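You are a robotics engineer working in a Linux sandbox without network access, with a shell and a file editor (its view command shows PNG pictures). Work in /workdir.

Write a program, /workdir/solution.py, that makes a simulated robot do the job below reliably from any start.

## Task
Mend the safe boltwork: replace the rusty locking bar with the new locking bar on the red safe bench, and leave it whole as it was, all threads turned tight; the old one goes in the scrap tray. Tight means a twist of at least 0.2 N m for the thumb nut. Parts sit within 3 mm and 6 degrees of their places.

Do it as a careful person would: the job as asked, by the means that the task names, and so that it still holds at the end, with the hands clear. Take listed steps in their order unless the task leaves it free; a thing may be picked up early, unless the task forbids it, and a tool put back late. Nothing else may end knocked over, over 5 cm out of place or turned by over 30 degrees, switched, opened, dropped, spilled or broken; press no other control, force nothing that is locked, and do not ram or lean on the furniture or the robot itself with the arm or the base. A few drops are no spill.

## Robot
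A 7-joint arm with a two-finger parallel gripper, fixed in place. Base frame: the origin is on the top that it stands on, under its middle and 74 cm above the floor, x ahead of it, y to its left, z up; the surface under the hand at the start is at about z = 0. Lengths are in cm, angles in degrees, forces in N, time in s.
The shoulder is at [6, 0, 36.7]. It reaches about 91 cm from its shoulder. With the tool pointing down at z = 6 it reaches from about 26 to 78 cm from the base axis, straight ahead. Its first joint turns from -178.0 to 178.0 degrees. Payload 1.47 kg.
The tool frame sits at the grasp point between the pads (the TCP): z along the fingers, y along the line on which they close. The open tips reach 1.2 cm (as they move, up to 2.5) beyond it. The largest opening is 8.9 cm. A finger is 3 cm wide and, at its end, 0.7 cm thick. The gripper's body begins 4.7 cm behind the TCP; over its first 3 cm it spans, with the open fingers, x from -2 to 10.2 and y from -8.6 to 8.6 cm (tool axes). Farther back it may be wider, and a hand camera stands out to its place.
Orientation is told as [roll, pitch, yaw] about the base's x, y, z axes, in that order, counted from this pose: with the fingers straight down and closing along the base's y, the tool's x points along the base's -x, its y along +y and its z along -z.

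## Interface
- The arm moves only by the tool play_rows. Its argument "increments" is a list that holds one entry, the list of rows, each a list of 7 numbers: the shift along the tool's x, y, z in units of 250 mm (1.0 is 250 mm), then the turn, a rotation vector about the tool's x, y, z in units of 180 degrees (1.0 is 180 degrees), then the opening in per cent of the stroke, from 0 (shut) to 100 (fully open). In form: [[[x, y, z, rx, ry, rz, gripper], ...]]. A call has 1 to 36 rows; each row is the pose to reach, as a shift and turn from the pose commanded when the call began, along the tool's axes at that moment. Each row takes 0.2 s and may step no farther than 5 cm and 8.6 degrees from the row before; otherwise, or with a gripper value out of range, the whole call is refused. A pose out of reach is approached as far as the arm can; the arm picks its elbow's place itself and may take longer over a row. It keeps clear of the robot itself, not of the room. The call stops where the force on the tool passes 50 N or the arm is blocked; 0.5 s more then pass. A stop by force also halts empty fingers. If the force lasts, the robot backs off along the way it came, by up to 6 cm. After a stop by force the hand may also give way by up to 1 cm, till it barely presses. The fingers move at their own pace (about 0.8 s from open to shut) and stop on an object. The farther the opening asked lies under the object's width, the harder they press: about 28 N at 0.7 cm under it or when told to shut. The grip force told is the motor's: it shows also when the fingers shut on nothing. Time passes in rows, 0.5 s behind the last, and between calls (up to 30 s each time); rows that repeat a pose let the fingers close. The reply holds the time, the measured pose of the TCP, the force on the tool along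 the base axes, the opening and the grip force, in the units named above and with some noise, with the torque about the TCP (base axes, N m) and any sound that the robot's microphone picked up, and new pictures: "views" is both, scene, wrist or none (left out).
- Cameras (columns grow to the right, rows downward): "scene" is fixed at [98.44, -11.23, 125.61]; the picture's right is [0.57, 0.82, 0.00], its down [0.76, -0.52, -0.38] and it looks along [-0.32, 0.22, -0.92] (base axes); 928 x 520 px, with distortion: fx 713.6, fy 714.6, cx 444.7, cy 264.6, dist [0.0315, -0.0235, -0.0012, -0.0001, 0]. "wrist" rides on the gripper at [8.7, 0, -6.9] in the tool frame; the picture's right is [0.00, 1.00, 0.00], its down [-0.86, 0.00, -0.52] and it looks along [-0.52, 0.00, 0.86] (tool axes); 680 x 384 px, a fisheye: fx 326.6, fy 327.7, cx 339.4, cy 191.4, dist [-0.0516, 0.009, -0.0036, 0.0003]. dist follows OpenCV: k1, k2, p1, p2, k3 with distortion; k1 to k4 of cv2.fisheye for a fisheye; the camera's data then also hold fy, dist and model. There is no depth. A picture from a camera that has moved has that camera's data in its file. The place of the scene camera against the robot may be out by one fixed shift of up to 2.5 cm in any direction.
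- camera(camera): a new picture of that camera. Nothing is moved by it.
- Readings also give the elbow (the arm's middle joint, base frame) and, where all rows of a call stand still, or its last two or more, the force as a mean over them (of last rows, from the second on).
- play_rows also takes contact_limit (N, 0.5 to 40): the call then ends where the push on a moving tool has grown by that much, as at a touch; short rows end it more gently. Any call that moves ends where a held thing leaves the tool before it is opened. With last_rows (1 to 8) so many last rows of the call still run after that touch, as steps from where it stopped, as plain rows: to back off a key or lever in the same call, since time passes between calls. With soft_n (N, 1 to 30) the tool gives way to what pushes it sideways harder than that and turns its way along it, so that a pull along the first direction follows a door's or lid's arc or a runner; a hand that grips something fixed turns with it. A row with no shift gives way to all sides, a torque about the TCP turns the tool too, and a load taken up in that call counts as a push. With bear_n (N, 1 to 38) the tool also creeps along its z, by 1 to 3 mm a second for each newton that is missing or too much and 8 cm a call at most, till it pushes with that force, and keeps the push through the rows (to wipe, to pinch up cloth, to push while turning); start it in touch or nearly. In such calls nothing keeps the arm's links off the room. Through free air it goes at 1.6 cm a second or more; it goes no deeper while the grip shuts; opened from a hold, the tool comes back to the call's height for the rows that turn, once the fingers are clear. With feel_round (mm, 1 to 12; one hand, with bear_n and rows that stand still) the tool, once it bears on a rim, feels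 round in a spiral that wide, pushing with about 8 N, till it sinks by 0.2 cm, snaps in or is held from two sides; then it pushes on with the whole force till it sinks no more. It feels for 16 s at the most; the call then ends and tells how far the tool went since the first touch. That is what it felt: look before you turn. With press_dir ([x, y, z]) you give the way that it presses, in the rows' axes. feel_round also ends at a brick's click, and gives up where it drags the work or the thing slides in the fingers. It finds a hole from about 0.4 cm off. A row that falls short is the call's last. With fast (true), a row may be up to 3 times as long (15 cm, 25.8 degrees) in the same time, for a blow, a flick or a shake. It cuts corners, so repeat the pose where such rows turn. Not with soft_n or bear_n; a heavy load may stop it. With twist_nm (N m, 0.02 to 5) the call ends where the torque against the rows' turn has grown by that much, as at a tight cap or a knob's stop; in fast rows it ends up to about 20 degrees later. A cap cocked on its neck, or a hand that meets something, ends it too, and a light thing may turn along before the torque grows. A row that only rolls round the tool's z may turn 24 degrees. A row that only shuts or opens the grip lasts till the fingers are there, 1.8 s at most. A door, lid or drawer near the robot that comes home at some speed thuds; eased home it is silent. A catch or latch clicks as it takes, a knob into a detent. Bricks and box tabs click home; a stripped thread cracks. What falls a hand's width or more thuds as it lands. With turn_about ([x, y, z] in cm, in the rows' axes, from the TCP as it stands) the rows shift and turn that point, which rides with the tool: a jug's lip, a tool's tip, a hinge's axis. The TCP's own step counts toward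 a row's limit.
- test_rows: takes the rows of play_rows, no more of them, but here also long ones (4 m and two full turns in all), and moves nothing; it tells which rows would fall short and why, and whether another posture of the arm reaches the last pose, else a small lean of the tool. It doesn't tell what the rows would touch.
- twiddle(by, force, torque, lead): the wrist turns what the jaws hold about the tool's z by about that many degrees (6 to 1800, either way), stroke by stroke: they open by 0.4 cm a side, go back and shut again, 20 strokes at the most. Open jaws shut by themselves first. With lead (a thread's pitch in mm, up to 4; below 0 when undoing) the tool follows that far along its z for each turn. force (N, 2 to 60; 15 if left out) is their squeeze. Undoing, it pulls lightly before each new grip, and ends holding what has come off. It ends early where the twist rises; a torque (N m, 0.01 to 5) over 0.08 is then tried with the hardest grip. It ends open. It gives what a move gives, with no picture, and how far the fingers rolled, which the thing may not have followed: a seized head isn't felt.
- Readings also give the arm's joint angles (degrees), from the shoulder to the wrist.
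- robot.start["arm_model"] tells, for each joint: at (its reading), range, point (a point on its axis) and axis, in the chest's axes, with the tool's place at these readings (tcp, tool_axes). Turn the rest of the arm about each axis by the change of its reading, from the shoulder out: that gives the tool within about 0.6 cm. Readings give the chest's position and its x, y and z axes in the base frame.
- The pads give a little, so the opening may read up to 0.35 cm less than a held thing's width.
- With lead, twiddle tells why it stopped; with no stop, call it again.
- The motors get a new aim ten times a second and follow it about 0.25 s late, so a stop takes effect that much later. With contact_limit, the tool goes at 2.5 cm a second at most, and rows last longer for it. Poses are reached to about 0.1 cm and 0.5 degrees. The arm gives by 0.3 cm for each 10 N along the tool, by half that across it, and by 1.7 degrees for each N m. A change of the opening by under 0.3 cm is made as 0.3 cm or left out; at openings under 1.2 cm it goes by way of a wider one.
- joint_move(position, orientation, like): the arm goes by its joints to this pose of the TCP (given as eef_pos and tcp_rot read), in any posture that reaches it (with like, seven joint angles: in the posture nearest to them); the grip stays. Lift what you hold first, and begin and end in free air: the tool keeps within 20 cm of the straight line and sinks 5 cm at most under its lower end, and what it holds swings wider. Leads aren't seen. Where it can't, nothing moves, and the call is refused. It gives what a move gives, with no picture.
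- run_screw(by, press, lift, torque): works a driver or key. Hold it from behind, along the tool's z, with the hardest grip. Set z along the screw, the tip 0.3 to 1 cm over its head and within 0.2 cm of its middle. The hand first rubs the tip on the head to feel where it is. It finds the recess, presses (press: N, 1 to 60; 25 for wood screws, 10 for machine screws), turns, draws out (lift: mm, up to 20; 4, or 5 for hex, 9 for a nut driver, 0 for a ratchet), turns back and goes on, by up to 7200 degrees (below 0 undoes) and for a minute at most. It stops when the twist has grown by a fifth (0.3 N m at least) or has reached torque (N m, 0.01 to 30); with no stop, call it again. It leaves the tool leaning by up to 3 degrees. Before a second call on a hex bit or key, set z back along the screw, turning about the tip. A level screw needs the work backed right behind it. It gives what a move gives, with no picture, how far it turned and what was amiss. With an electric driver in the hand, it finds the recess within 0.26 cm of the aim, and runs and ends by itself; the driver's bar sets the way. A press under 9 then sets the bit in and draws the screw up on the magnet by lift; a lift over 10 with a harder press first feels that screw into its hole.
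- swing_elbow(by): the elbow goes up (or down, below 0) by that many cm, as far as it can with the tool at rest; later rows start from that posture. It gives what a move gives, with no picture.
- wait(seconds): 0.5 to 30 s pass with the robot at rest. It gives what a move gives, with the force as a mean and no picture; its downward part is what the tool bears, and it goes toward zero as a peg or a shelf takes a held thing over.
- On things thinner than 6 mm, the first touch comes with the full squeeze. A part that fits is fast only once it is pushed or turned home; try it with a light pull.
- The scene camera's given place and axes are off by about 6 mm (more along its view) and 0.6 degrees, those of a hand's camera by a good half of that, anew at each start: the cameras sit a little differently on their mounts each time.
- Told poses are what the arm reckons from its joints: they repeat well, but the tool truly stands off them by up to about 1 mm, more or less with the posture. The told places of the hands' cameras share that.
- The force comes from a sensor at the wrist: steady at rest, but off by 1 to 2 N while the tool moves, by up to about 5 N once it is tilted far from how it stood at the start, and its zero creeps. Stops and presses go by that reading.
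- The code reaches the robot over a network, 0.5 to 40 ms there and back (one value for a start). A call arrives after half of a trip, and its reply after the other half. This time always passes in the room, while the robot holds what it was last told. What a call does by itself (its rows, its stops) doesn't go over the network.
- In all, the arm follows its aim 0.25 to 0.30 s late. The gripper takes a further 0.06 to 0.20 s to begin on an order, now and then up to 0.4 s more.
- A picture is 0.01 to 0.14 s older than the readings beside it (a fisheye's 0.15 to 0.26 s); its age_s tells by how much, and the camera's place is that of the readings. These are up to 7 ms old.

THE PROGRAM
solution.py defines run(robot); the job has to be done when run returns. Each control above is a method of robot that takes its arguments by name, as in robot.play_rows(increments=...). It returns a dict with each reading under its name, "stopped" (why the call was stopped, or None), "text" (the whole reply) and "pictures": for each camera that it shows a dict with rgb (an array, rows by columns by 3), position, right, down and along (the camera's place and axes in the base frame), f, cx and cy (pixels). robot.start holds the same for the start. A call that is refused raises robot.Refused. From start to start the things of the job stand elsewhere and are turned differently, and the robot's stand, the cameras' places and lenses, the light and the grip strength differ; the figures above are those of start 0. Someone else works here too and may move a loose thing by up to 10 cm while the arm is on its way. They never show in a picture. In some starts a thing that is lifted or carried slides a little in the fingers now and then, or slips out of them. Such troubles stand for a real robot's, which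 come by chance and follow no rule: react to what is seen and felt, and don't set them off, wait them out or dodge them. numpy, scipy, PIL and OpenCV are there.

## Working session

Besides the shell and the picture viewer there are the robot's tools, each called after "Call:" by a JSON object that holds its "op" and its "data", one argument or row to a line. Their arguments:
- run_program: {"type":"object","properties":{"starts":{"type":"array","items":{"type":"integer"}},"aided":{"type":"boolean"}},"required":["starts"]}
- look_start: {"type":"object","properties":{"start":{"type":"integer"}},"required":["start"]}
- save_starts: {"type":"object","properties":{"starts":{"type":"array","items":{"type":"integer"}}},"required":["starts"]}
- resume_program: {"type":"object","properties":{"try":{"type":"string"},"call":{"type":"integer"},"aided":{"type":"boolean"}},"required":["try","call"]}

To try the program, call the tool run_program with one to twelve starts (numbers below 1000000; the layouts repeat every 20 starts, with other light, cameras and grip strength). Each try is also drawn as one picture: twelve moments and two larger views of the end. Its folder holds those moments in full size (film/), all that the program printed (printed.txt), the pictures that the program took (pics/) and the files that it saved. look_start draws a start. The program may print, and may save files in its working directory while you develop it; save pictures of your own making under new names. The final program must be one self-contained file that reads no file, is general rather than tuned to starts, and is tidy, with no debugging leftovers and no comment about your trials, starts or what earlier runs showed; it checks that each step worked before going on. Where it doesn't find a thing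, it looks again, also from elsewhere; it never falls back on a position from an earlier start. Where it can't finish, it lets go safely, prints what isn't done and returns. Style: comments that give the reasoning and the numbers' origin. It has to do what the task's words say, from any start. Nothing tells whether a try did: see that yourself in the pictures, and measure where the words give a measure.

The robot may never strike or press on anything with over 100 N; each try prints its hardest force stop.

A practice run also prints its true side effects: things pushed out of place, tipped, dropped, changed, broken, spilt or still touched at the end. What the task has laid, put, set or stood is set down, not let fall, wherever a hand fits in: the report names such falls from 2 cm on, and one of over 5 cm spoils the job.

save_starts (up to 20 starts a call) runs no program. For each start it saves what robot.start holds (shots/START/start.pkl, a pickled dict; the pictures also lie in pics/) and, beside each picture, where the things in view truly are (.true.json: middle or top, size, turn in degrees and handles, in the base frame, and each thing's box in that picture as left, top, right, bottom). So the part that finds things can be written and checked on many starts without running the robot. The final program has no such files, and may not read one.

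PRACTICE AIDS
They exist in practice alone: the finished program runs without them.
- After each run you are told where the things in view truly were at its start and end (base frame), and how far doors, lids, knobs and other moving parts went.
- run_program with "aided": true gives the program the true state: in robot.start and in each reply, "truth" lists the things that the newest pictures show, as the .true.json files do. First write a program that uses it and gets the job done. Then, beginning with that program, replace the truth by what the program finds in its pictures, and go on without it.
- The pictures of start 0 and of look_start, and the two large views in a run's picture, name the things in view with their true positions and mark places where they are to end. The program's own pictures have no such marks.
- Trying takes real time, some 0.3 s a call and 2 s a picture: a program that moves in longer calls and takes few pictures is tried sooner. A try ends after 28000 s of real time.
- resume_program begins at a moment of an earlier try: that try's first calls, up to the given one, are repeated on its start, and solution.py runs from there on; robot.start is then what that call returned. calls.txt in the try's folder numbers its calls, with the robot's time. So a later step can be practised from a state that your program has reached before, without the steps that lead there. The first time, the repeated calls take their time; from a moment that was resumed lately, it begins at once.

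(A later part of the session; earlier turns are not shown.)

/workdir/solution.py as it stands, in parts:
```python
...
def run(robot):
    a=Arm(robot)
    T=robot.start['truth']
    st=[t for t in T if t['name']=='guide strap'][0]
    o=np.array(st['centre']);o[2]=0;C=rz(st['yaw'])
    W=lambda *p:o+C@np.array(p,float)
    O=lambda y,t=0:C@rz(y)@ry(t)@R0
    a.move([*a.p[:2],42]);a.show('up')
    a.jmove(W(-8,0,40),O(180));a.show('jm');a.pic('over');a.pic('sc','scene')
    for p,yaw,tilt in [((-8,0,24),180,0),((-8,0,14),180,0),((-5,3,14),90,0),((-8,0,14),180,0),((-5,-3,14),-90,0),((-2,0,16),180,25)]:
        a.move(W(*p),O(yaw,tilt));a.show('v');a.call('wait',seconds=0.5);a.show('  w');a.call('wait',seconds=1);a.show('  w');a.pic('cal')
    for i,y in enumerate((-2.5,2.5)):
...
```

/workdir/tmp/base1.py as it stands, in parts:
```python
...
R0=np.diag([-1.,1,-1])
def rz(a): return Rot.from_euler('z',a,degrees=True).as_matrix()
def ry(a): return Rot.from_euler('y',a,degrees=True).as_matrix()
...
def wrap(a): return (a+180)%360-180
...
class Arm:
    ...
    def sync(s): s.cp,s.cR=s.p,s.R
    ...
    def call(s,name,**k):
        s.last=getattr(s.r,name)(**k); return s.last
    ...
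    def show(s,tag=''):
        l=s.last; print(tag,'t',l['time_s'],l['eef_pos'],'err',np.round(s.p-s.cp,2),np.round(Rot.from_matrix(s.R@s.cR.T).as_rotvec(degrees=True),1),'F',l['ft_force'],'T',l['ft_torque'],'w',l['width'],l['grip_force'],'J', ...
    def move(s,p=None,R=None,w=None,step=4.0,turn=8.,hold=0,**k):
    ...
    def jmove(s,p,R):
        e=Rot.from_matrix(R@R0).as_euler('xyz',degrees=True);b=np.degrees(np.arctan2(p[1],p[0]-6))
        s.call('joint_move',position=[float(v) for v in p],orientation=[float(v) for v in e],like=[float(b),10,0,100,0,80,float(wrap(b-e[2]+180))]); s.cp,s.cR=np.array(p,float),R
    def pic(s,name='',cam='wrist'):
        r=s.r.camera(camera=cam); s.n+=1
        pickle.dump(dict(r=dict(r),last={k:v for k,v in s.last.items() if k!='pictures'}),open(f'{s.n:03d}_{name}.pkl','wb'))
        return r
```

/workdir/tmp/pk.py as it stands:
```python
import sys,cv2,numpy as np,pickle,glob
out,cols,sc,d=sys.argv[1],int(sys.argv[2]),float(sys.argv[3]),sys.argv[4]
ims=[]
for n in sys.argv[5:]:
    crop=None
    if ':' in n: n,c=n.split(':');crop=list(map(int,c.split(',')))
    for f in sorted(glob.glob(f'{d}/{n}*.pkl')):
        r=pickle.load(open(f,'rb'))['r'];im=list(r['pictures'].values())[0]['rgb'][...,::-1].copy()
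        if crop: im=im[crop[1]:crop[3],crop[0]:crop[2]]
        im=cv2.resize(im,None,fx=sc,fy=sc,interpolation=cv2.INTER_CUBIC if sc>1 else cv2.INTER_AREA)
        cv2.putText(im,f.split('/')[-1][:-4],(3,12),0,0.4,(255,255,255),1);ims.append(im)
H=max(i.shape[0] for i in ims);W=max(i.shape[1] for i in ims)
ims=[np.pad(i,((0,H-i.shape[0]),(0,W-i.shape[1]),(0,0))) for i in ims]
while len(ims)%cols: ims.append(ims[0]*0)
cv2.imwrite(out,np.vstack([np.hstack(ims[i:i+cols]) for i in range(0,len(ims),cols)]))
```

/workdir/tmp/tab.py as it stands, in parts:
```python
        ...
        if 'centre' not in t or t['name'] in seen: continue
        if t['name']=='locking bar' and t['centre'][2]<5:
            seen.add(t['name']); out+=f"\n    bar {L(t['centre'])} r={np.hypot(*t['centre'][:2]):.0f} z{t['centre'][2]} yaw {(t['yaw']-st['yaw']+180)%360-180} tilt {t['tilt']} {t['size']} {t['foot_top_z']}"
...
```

View /workdir/tmp/m.png

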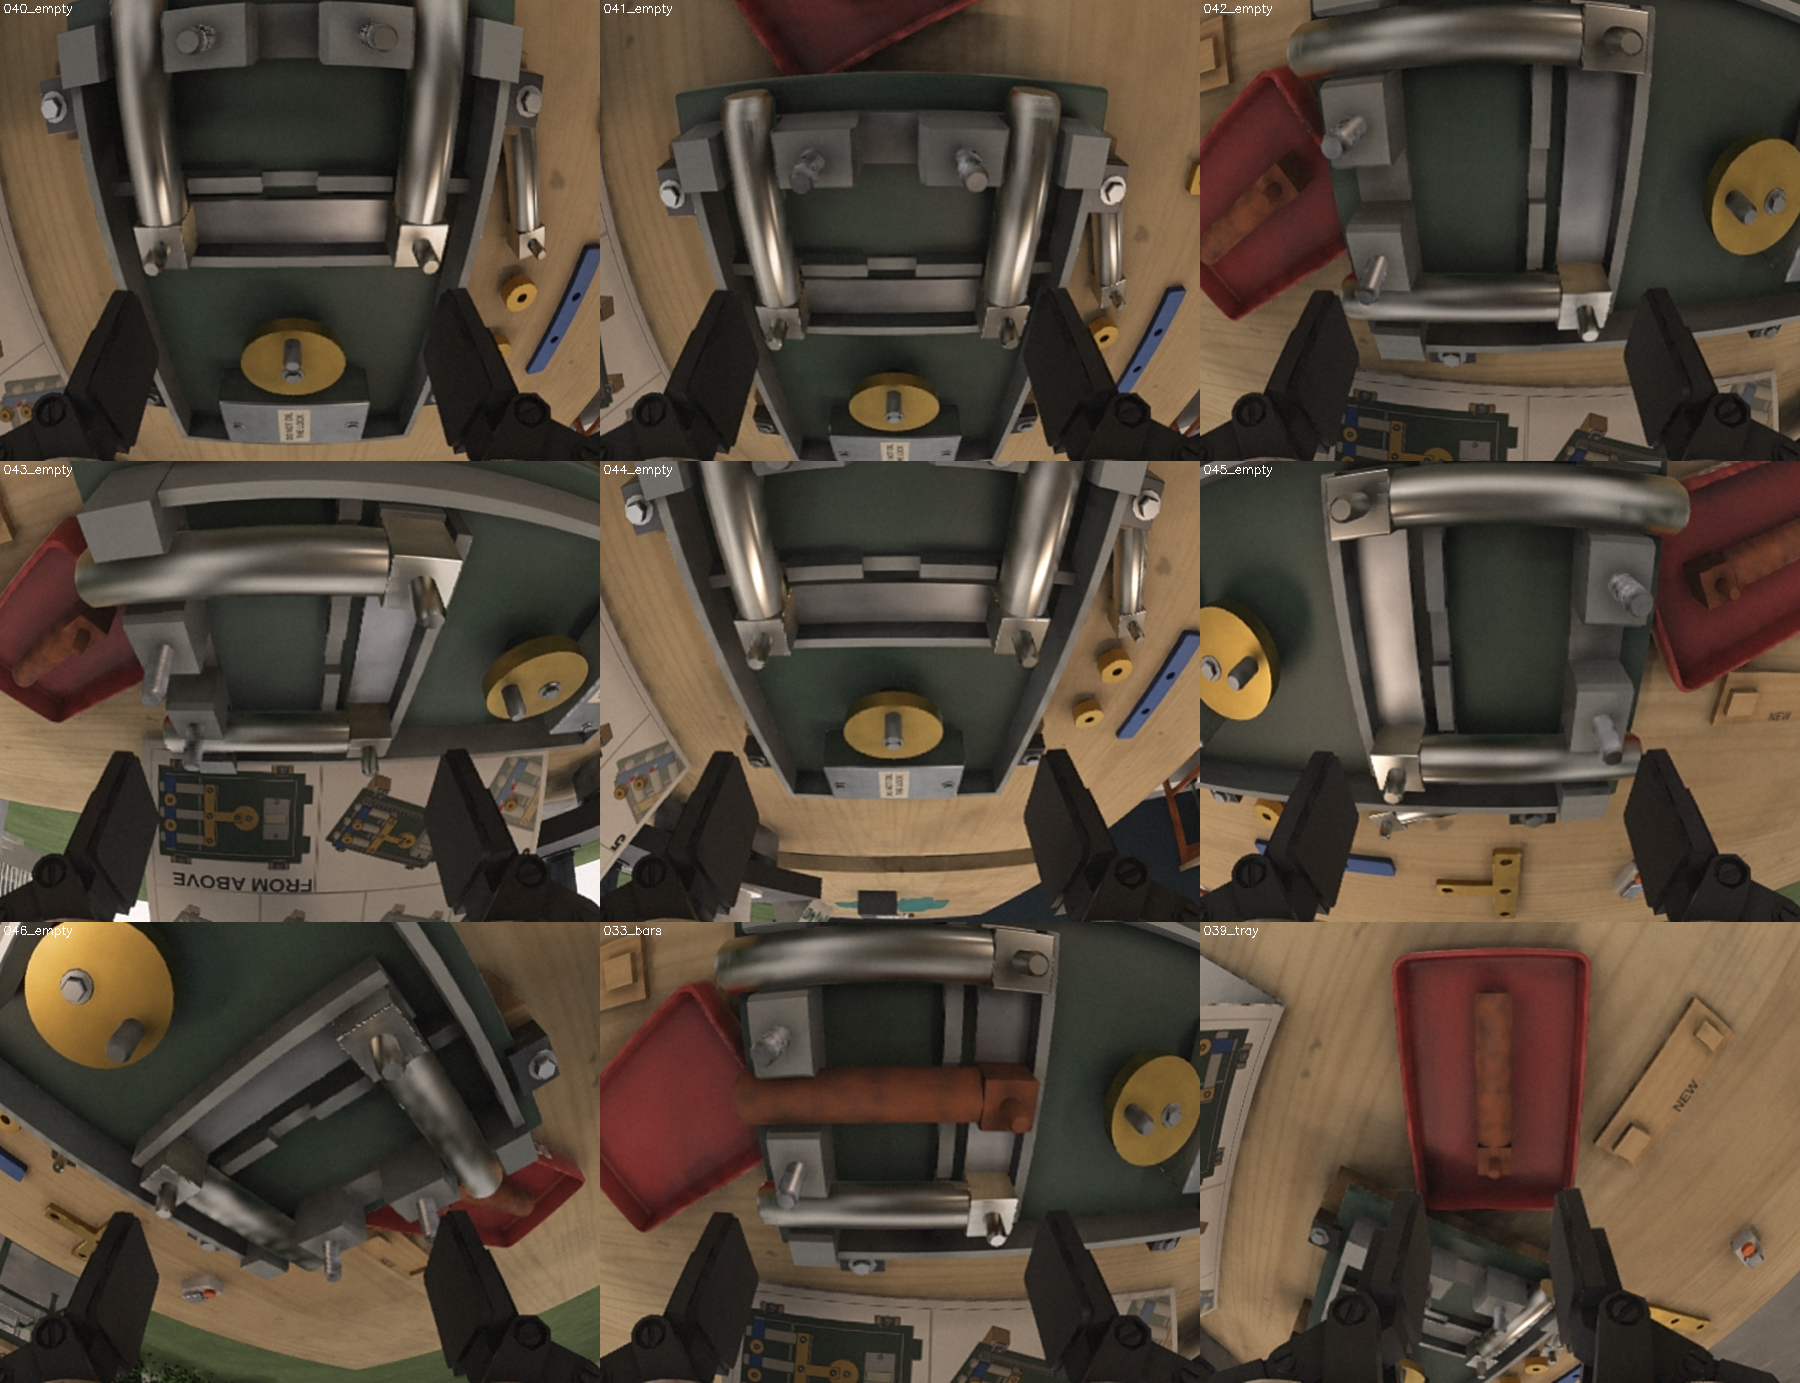

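```bash
cd /workdir; C=140,84,540,384; python3 tmp/pk.py tmp/m.png 4 1.15 runs/003_start0 009:$C 010:$C 012:$C 014:$C 023:$C 024:$C 026:$C 029:$C 030:$C 032:$C 036:$C 037:$C
```

```text
(no output)
```

View /workdir/tmp/m.png

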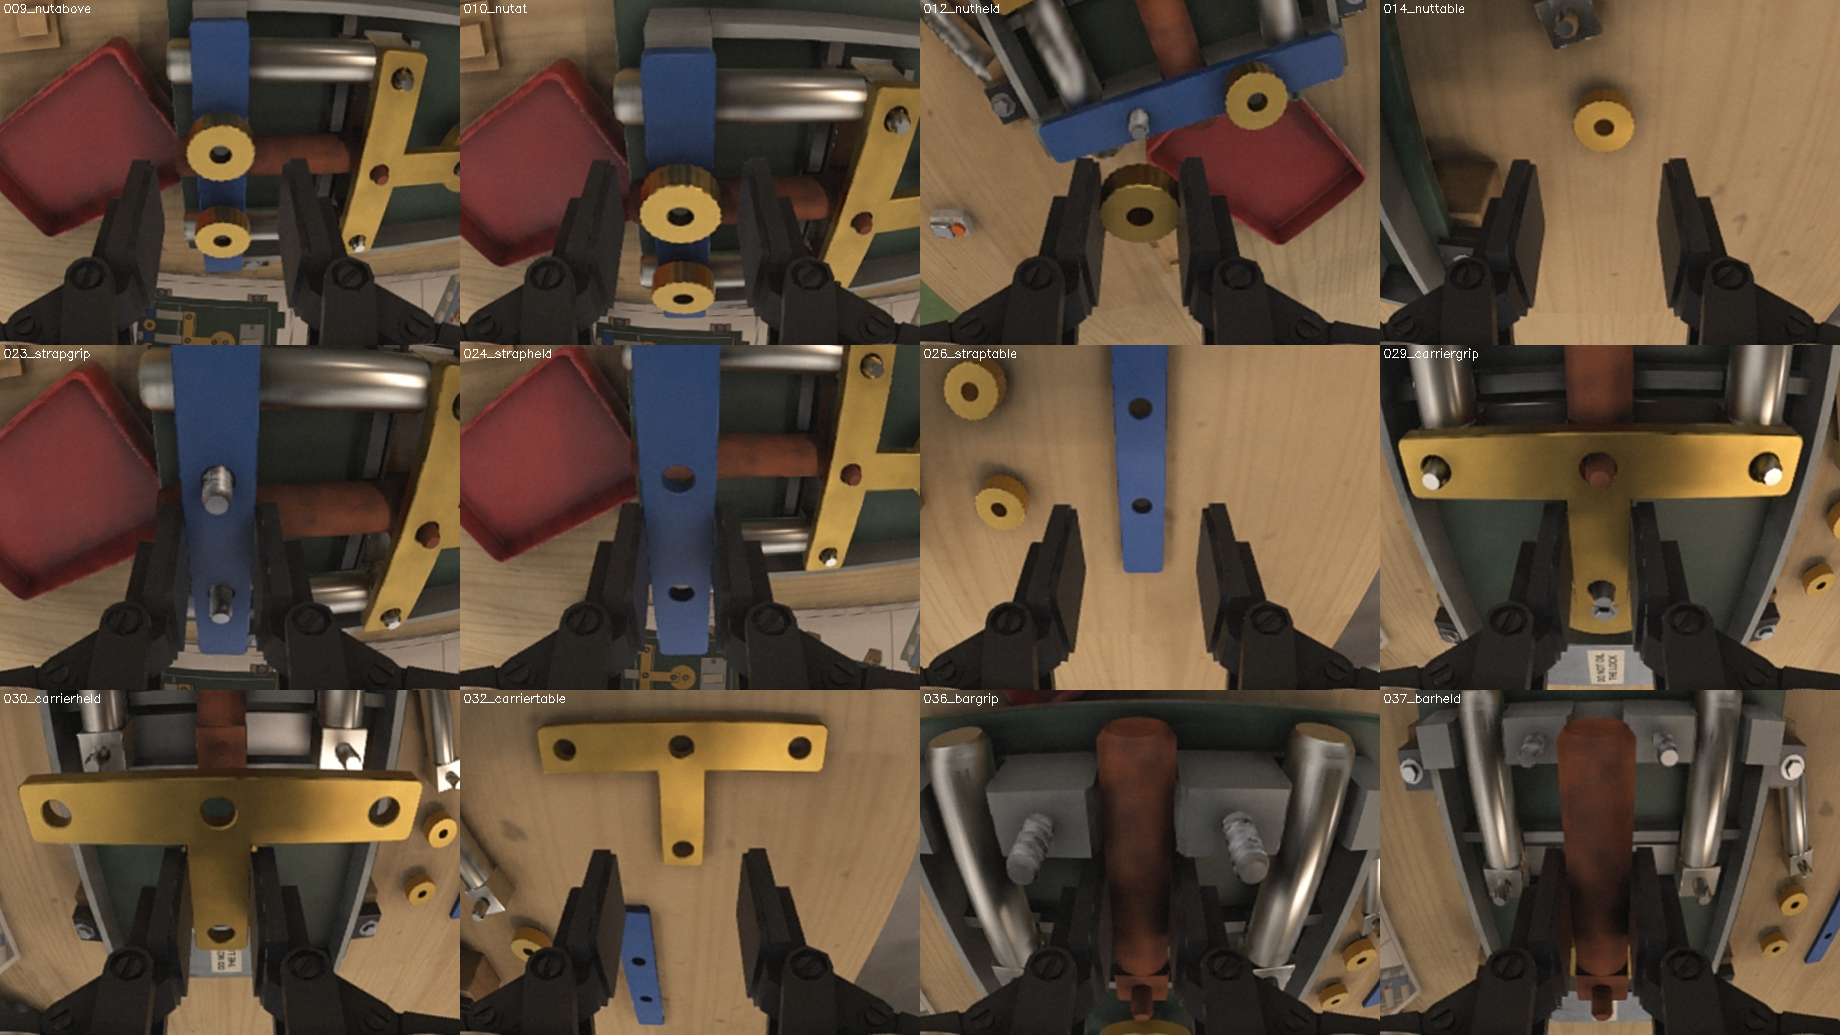

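```bash
cd /workdir; sed -i "s/return \[l for l in s.last\['text'\].split('\\\\n') if l.split(':')\[0\] not in (/return [l[:150] for l in s.last['text'].split('\\\\n') if not l.startswith(('joints allow','stopped')) and l.split(':')[0] not in (/; s/l\['stopped'\] or ''/(l['stopped'] or '').replace('the force on the tool changed by as much as was asked','TOUCH').replace(\"; the commanded pose now lies on the row's line, as far along as the tool got\",'')/" tmp/base1.py; cat tmp/base1.py > solution.py; cat >> solution.py <<'E'
def run(robot):
    a=Arm(robot)
    o=np.array([61.1,18.7,0]);C=rz(45)
    W=lambda *p:o+C@np.array(p,float)
    O=lambda y,t=0:C@rz(y)@ry(t)@R0
    def tr(n):
        print([ (t['centre'],t['yaw'],t['tilt']) for t in a.pic('tr')['truth'] if t['name']==n])
    def pick(p,R,z,w0,w1):
        a.move([*p[:2],15],R,w=w0);a.pic('over');a.move([*p[:2],9]);a.pic('over');a.move([*p[:2],z],contact_limit=4);a.show('down');a.pic('at');a.move(w=w1);a.show('grip');a.pic('grip');a.move([*p[:2],15]);a.pic('held')
    def put(p,R,w0,z):
        a.move([*p[:2],15],R);a.move([*p[:2],z+2.6],hold=2);a.pic('pre');a.move([*p[:2],z-.5],step=.2,contact_limit=5);a.show('put');a.pic('put')
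        if w0: a.move(w=w0);a.move([*p[:2],15])
    a.move(W(-6,0,20));a.jmove(W(-7,-10,25),O(180))
    pick(np.array([65.5,4.4,0])-rz(65)@[.3,0,0],O(200),2.75,3.4,1.2);a.pic('sc','scene')
    put(W(-3.5,0,0),O(180),3.4,7.95);tr('locking bar')
    pick(np.array([75.5,-3.7,0])-rz(45)@[.4,0,0],O(180),2.6,3.6,1.2)
    put(W(-10.6,0,0),O(180),3.4,9.8);tr('bolt carrier')
    pick(np.array([63.3,-11.6,0]),O(180),2.6,3.6,1.4)
    put(W(0,0,0),O(90),3.6,9.9);tr('guide strap')
    for p,y in (((61.1,-3.8),-2.5),((56.9,-8.2),2.5)):
        pick(p,O(180),2.8,4,1.8)
        put(W(0,y,0),O(90),0,11.2);tr('thumb nut')
        if y>0:
            a.move(hold=10,bear_n=6,feel_round=4);a.show('feel');a.sync();tr('thumb nut')
        for k in range(5):
            a.call('twiddle',by=1800,lead=1.25,force=25,torque=0.35);a.show('tw');a.sync();tr('thumb nut')
            if a.last['stopped']: break
        a.move(w=1.8);a.show('g')
        a.move(R=a.cR@rz(12),turn=1,twist_nm=0.3);a.show('check');tr('thumb nut')
        a.move(w=4);a.move(a.cp+[0,0,5])
        a.jmove(W(-7,-10,20),O(180))
E
```

```text
(no output)
```

Call:
{"op": "resume_program", "data": {
  "try": "003_start0",
  "call": 128,
  "aided": true
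}}

```text
start 0: the program ran to its end; ended at 936 s after 115 calls; force stops 0; side effects: none; picture: runs/004_start0/film.png
truly, at the start (base frame, cm): locking bar middle [62.4, 12.9, 6.9], turned 45.0 degrees; locking bar middle [65.5, 4.4, 1.7], turned 65.0 degrees; locking bar middle [55.3, 20.0, 6.9], turned 45.0 degrees; bolt carrier middle [53.9, 11.5, 7.6], turned 45.0 degrees; guide strap middle [61.1, 18.7, 7.6], turned 45.0 degrees; thumb nut middle [62.9, 16.9, 8.8], turned 45.0 degrees; thumb nut middle [59.3, 20.5, 8.8], turned 45.0 degrees; rusty locking bar middle [58.8, 16.4, 6.9], turned 45.0 degrees; scrap tray top [65.9, 28.6, 0.4], turned -106.0 degrees; leaflet middle [32.9, 32.2, 13.3], turned 38.0 degrees; scrap tray middle [65.9, 28.6, 1.2], turned -106.0 degrees
truly, at the end (base frame, cm): locking bar middle [62.4, 12.9, 6.9], turned 45.0 degrees; locking bar middle [58.8, 16.5, 6.9], turned 45.0 degrees; locking bar middle [55.3, 20.0, 6.9], turned 45.0 degrees; bolt carrier middle [53.9, 11.6, 7.6], turned 45.0 degrees; guide strap middle [61.1, 18.8, 7.6], turned 45.0 degrees; thumb nut middle [62.9, 16.9, 8.8], turned -140.0 degrees; thumb nut middle [59.3, 20.5, 8.8], turned -156.0 degrees; rusty locking bar middle [66.0, 28.9, 2.1], turned 74.0 degrees; scrap tray top [65.9, 28.6, 0.4], turned -106.0 degrees; motor block middle [84.8, 7.1, 1.1], turned 31.0 degrees; scrap tray middle [65.9, 28.6, 1.2], turned -106.0 degrees; leaflet middle [32.9, 32.2, 13.3], turned 38.0 degrees
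6.9, 8.8], -140.0, 0), ([56.9, -8.2, 0.8], -47.0, 0)]
down t 750.8 [56.9, -8.2, 2.8] err [0. 0. 0.] [ 0.1 -0.1 -0.2] F [-0.2, 0.2, -0.1] T [-0.03, -0.03, 0.0] w 3.95 0.0 J [ 11  43 -19 114  29  27 -74]  
grip t 752.5 [56.89, -8.19, 2.78] err [-0.01  0.01 -0.02] [ 0.1 -0.  -0.2] F [-0.2, 0.3, -0.1] T [-0.05, -0.04, 0.0] w 2.6 27.5 J [ 11  43 -19 114  29  27 -74]  ['mean force: [-0.28, 0.37, -0.14]']
put t 761.2 [59.32, 20.41, 11.49] err [0. 0. 0.] [0. 0. 0.] F [-1.2, -0.9, 0.5] T [-0.04, 0.01, 0.0] w 2.6 27.1 J [ 53  43 -36 102  34  46  44] stopped in row 13: TOUCH 
[([62.9, 16.9, 8.8], -140.0, 0), ([59.3, 20.5, 9.5], -138.0, 0)]
feel t 768.0 [59.31, 20.4, 11.39] err [0. 0. 0.] [0. 0. 0.] F [0.2, -0.1, -0.5] T [-0.06, 0.0, 0.01] w 2.6 26.9 J [ 52  43 -36 103  34  45  44] stopped in row 11: it sank and bears again, or is held from two sides; the commanded pose is now the measured one ['mean force: [-0.53, -0.54, 4.98]', 'the tool went since the first touch: [-0.03, -0.01, -0.1]']
[([62.9, 16.9, 8.8], -140.0, 0), ([59.3, 20.5, 9.5], -138.0, 0)]
tw t 831.4 [59.28, 20.4, 11.0] err [-0.03  0.   -0.39] [   1.6   -0.3 -130.8] F [0.1, 0.3, -0.1] T [-0.05, 0.01, 0.0] w 3.85 0.0 J [ 54  43 -37 103  35  44 175]  ['mean force: [0.06, 0.22, -0.14]', 'fingers rolled: 1030.0', 'strokes: 7']
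[([62.9, 16.9, 8.8], -140.0, 0), ([59.3, 20.5, 9.2], -92.0, 0)]
tw t 893.6 [59.4, 20.42, 10.66] err [ 0.12  0.02 -0.34] [-0.2 -0.   9.8] F [0.0, -0.1, 0.1] T [0.01, 0.0, 0.01] w 3.92 0.0 J [ 50  42 -32 103  31  43 167]  ['mean force: [0.05, -0.16, -0.08]', 'fingers rolled: 890.0', 'strokes: 6']
[([62.9, 16.9, 8.8], -140.0, 0), ([59.3, 20.5, 8.8], 83.0, 0)]
tw t 928.9 [59.41, 20.42, 10.56] err [ 0.01  0.   -0.1 ] [ -3.8   1.1 166.5] F [0.1, -0.1, 0.2] T [0.01, 0.02, 0.0] w 3.6 0.1 J [ 20  37   1 105  -2  37  22] the twist at the wrist rose to the torque asked for ['mean force: [0.2, -0.05, 0.19]', 'fingers rolled: 245.0', 'strokes: 4']
[([62.9, 16.9, 8.8], -140.0, 0), ([59.3, 20.5, 8.8], -155.0, 0)]
g t 930.6 [59.41, 20.42, 10.57] err [0.   0.   0.01] [0.1 0.  0. ] F [0.3, -0.2, 0.1] T [0.18, -0.07, -0.01] w 2.4 21.3 J [ 20  37   1 105  -2  37  22]  ['mean force: [0.1, -0.07, 0.38]']
check t 931.5 [59.42, 20.41, 10.57] err [0. 0. 0.] [0. 0. 0.] F [0.2, 0.1, 0.0] T [0.04, 0.0, -0.09] w 2.4 22.1 J [ 20  37   1 105  -2  37  22] stopped in row 3: the torque grew by the amount asked; the commanded pose is now the measured one 
[([62.9, 16.9, 8.8], -140.0, 0), ([59.3, 20.5, 8.8], -156.0, 0)]
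```

```bash
cd /workdir; sed -e "s/'mean force: [^']*'//; s/ J \[[^]]*\]//" runs/004_start0/printed.txt | head -27 | cut -c1-260;  C=140,44,540,384; ls runs/004_start0/*.pkl | xargs -n1 basename | tr '\n' ' ';python3 tmp/pk.py tmp/m.png 4 1.15 runs/004_start0 001:$C 002:$C 004:$C 005:$C 007:$C 008:$C 009:$C 006:200,0,600,340
```

```text
down t 508.6 [65.49, 4.05, 2.94] err [0. 0. 0.] [0. 0. 0.] F [-0.5, -0.3, 0.4] T [0.02, -0.05, 0.01] w 3.4 0.3 stopped in row 2: TOUCH 
grip t 510.4 [65.38, 4.14, 2.92] err [-0.11  0.09 -0.02] [ 0.1 -0.   0. ] F [-0.5, -0.2, 0.1] T [0.14, -0.18, -0.01] w 2.0 28.1  []
put t 518.4 [58.62, 16.26, 8.16] err [0. 0. 0.] [0. 0. 0.] F [0.9, -0.8, -2.6] T [-0.02, -0.09, -0.05] w 2.0 27.8 stopped in row 15: TOUCH 
[([62.4, 12.9, 6.9], 45.0, 0), ([58.8, 16.5, 6.9], 45.0, 0), ([55.3, 20.0, 6.9], 45.0, 0)]
down t 527.0 [75.07, -3.98, 2.58] err [-0.15  0.   -0.02] [-0.  0.  0.] F [-0.6, 0.0, 0.1] T [-0.01, -0.1, 0.0] w 3.4 0.0  
grip t 528.7 [75.06, -3.99, 2.57] err [-0.16 -0.01 -0.03] [-0.1  0.1 -0.1] F [-0.7, -0.1, 0.0] T [-0.05, -0.15, -0.01] w 2.0 27.6  []
put t 537.3 [53.54, 11.23, 9.8] err [0. 0. 0.] [0. 0. 0.] F [-0.1, -0.6, -1.7] T [-0.03, -0.06, 0.01] w 2.0 27.8 stopped in row 16: TOUCH 
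[([53.9, 11.6, 7.6], 45.0, 0)]
down t 545.5 [63.25, -11.58, 2.6] err [-0.05  0.02 -0.  ] [-0.2 -0.2 -0.1] F [-0.7, 0.1, 0.1] T [-0.01, -0.11, 0.0] w 3.65 0.0  
grip t 546.7 [63.24, -11.58, 2.59] err [-0.06  0.02 -0.01] [-0.2 -0.2 -0.1] F [-0.8, 0.0, 0.2] T [0.01, -0.14, 0.01] w 2.2 22.2  []
put t 556.4 [61.08, 18.73, 9.86] err [0. 0. 0.] [0. 0. 0.] F [-0.7, -0.3, 0.4] T [0.05, 0.03, -0.04] w 2.2 22.8 stopped in row 16: TOUCH 
[([61.1, 18.8, 7.6], 45.0, 0)]
down t 565.7 [60.96, -3.85, 2.85] err [-0.14 -0.05  0.05] [ 0.1 -0.1 -0.2] F [-0.5, 0.0, 0.0] T [0.0, -0.08, 0.0] w 3.95 0.0  
grip t 567.4 [60.96, -3.86, 2.86] err [-0.14 -0.06  0.06] [-0.  -0.1 -0.2] F [-0.5, 0.0, 0.1] T [0.01, -0.08, 0.01] w 2.6 27.8  []
put t 576.5 [62.86, 16.9, 11.59] err [0. 0. 0.] [0. 0. 0.] F [-0.5, 0.1, 0.2] T [-0.04, -0.04, 0.0] w 2.6 27.3 stopped in row 14: TOUCH 
[([62.9, 16.9, 9.5], -133.0, 0), ([56.9, -8.2, 0.8], -47.0, 0)]
tw t 640.6 [62.92, 16.85, 11.26] err [ 0.06 -0.05 -0.33] [ 6.00e-01  1.00e-01 -1.21e+02] F [-0.5, 0.0, -0.1] T [-0.01, -0.07, 0.01] w 3.88 0.0  [, 'fingers rolled: 1020.0', 'strokes: 7']
[([62.9, 16.9, 9.2], -73.0, 0), ([56.9, -8.2, 0.8], -47.0, 0)]
tw t 702.2 [62.97, 16.87, 11.19] err [ 0.05  0.02 -0.07] [-0.1 -0.4 -0.1] F [-0.2, 0.2, -0.2] T [-0.04, -0.04, 0.0] w 3.88 0.0  [, 'fingers rolled: 900.0', 'strokes: 6']
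[([62.9, 16.9, 8.8], 112.0, 0), ([56.9, -8.2, 0.8], -47.0, 0)]
tw t 737.7 [62.81, 16.89, 11.11] err [-0.16  0.02 -0.08] [ -2.   -0.4 137.1] F [-0.3, 0.1, -0.1] T [-0.03, -0.05, 0.0] w 3.85 0.1 the twist at the wrist rose to the torque asked for [, 'fingers rolled: 270.0', 'strokes: 4']
[([62.9, 16.9, 8.8], -140.0, 0), ([56.9, -8.2, 0.8], -47.0, 0)]
g t 739.5 [62.8, 16.89, 11.11] err [-0.01  0.    0.  ] [-0.1  0.   0.2] F [-0.9, 0.0, 1.1] T [-0.12, 0.06, 0.01] w 2.45 21.4  []
check t 740.5 [62.8, 16.9, 11.11] err [0. 0. 0.] [0. 0. 0.] F [0.1, 0.3, 0.0] T [-0.06, -0.03, 0.08] w 2.45 21.4 stopped in row 3: the torque grew by the amount asked; the commanded pose is now the measured one 
[([62.9, 16.9, 8.8], -140.0, 0), ([56.9, -8.2, 0.8], -47.0, 0)]
down t 750.8 [56.9, -8.2, 2.8] err [0. 0. 0.] [ 0.1 -0.1 -0.2] F [-0.2, 0.2, -0.1] T [-0.03, -0.03, 0.0] w 3.95 0.0  
grip t 752.5 [56.89, -8.19, 2.78] err [-0.01  0.01 -0.02] [ 0.1 -0.  -0.2] F [-0.2, 0.3, -0.1] T [-0.05, -0.04, 0.0] w 2.6 27.5  []
001_over.pkl 002_over.pkl 003_at.pkl 004_grip.pkl 005_held.pkl 006_sc.pkl 007_pre.pkl 008_put.pkl 009_tr.pkl 010_over.pkl 011_over.pkl 012_at.pkl 013_grip.pkl 014_held.pkl 015_pre.pkl 016_put.pkl 017_tr.pkl 018_over.pkl 019_over.pkl 020_at.pkl 021_grip.pkl 022_held.pkl 023_pre.pkl 024_put.pkl 025_tr.pkl 026_over.pkl 027_over.pkl 028_at.pkl 029_grip.pkl 030_held.pkl 031_pre.pkl 032_put.pkl 033_tr.pkl 034_tr.pkl 035_tr.pkl 036_tr.pkl 037_tr.pkl 038_over.pkl 039_over.pkl 040_at.pkl 041_grip.pkl 042_held.pkl 043_pre.pkl 044_put.pkl 045_tr.pkl 046_tr.pkl 047_tr.pkl 048_tr.pkl 049_tr.pkl 050_tr.pkl 
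```

View /workdir/tmp/m.png

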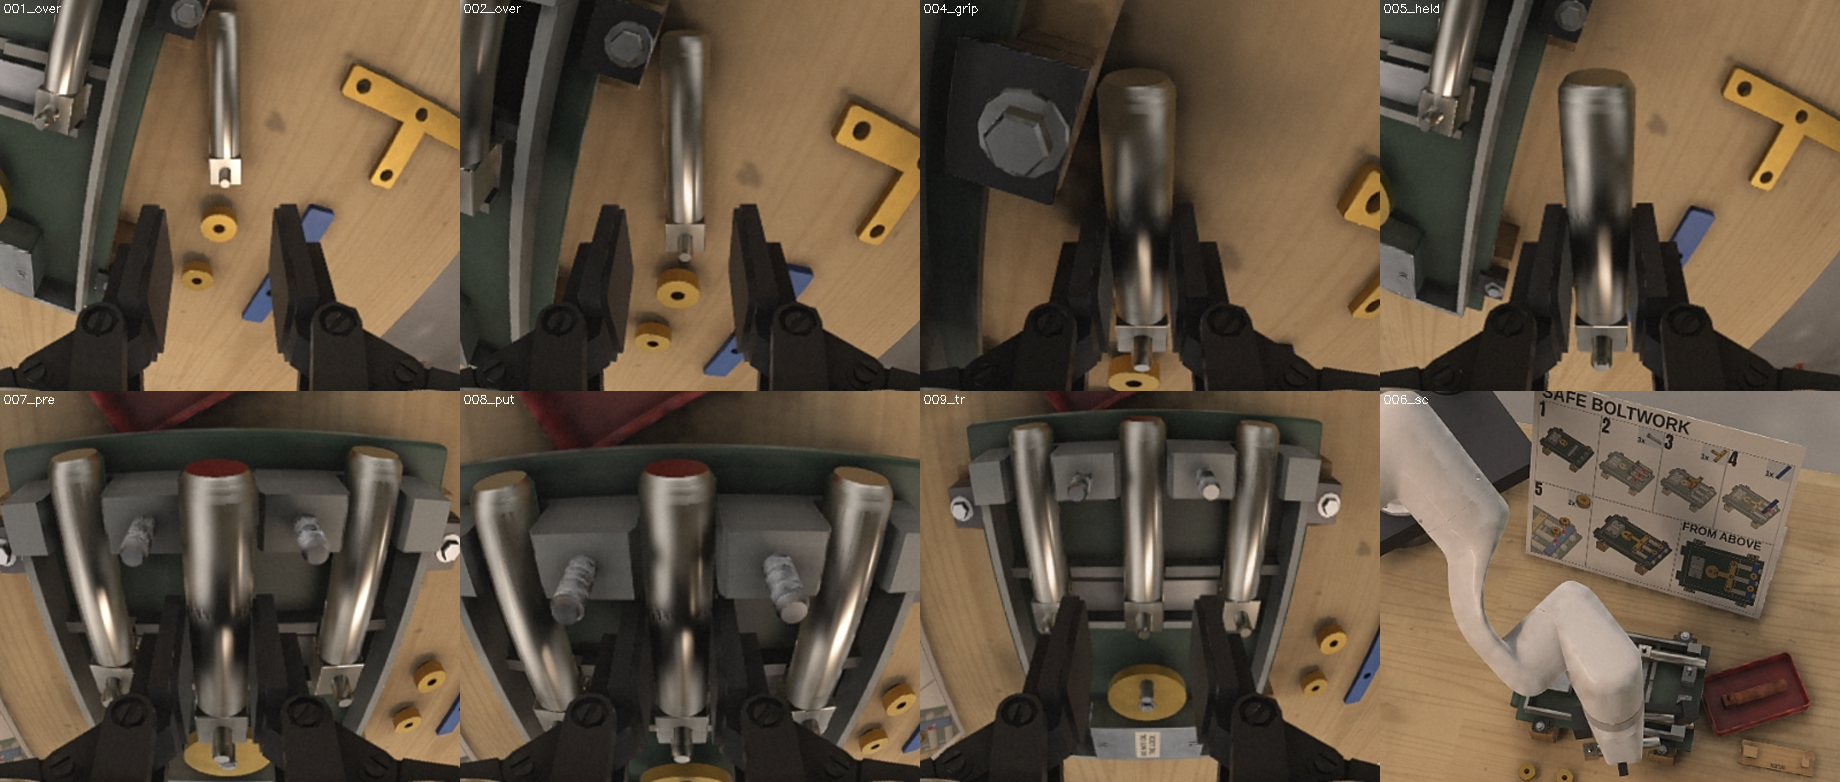

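```bash
cd /workdir; cat > tmp/base2.py <<'E'
def pose(yaw,lean=(0,0)):
    return Rot.from_rotvec([lean[0],lean[1],0],degrees=True).as_matrix()@rz(yaw)@R0
def split(R):
    ax=np.cross([0,0,-1.],R[:,2]);n=np.linalg.norm(ax)
    lean=ax/max(n,1e-9)*np.degrees(np.arctan2(n,-R[2,2]))
    M=Rot.from_rotvec(-lean,degrees=True).as_matrix()@R@R0
    return np.degrees(np.arctan2(M[1,0],M[0,0])),lean[:2]
def bearing(p): return np.degrees(np.arctan2(p[1],p[0]-6))
def stretch(p,R):
    d=np.array(p)-24.68*R[:,2]-[6,0,36.7];al=d@R[:,2]
    return np.hypot(al,np.linalg.norm(d-al*R[:,2])-7.6)
def go(s,p,R,w=None,hold=2):
    p=np.array(p,float)
    if w is not None: s.grip=float(np.clip(w/8.9*100,0,100))
    y0,l0=split(s.cR);y1,l1=split(R);p0=s.cp.copy()
    j7=s.last['joint angles'][6];f0=-j7+wrap(y0-bearing(p0)-180+j7);f1=wrap(y1-bearing(p)-180)
    dy=f1-f0+wrap(bearing(p)-bearing(p0))
    n=int(max(1,np.ceil(np.linalg.norm(p-p0)/4),np.ceil((abs(dy)+np.linalg.norm(l1-l0))/8)))
    P=[(p0+(p-p0)*t,pose(y0+dy*t,l0+(l1-l0)*t)) for t in np.arange(1,n+1)/n];P+=[P[-1]]*hold
    for i in range(0,len(P),18):
        rows=[[*map(float,s.cR.T@(q-s.cp)/25),*map(float,Rot.from_matrix(s.cR.T@Q).as_rotvec()/np.pi),s.grip] for q,Q in P[i:i+18]]
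        s.call('play_rows',increments=[rows]);s.cp,s.cR=P[i:i+18][-1]
        if s.last['stopped'] or 'out of reach' in s.last['text']: s.show('SHORT');s.sync();return
def view(P,yaw,off,lean0=(0,0)):
    b=np.radians(bearing(P))
    for t in range(0,60,2):
        R=pose(yaw,np.array(lean0)+t*np.array([np.sin(b),-np.cos(b)]));p=P-R@np.array(off,float)
        if p[2]<13.5: p=p-R[:,2]*(13.5-p[2])/-R[2,2]
        if stretch(p,R)<63: break
    return p,R
E
cat tmp/base1.py tmp/base2.py > solution.py; cat >> solution.py <<'E'
def run(robot):
    a=Arm(robot)
    T=robot.start['truth']
    st=[t for t in T if t['name']=='guide strap'][0]
    bar=[t for t in T if t['name']=='locking bar' and t['centre'][2]<5][0]
    o=np.array(st['centre']);o[2]=0;C=rz(st['yaw'])
    W=lambda *p:o+C@np.array(p,float)
    O=lambda y,t=0:C@rz(y)@ry(t)@R0
    a.move([*a.p[:2],42])
    a.jmove(W(-4,0,40),O(180,25));a.move(hold=2);a.pic('over')
    for p in [(-14,-18,38),(4,-12,36)]:
        go(a,W(*p),O(180,25));a.pic('over')
    go(a,W(-5,0,24),O(180));a.pic('cal')
    for p,yaw,tilt in [((-5,-1,14),90,0),((-5,3,14),90,25),((-8,0,14),180,25),((-4,0,14),180,0),((-5,1,14),-90,0)]:
        go(a,W(*p),O(yaw,tilt));a.pic('cal')
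    P=np.array(bar['centre']);b=bearing(P)
    for dy in (110,180,250):
        go(a,*view(P,b+dy,(0,0,11)));a.pic('bar');a.show()
    go(a,*view(P,bar['yaw']+180,(0,0,11)),w=3.4);a.pic('barax');a.show()
    sc=robot.start['pictures']['scene']
    if sc['position'][2]<75:
        go(a,W(-8,0,20),O(180));go(a,W(-8,0,40),O(180))
        p=sc['position']+sc['along']*42+sc['down']*9
        x=-sc['along'];z=sc['down'];R=np.stack([x,np.cross(z,x),z],1)
        go(a,p,R);a.show()
        for w in (8.9,3.4,2,0):
            a.move(w=w,hold=3);a.pic('g','scene')
        a.move(w=3.4)
        for d in (90,180,270):
            go(a,p,R@rz(d));a.pic('g','scene')
E
```

```text
(no output)
```

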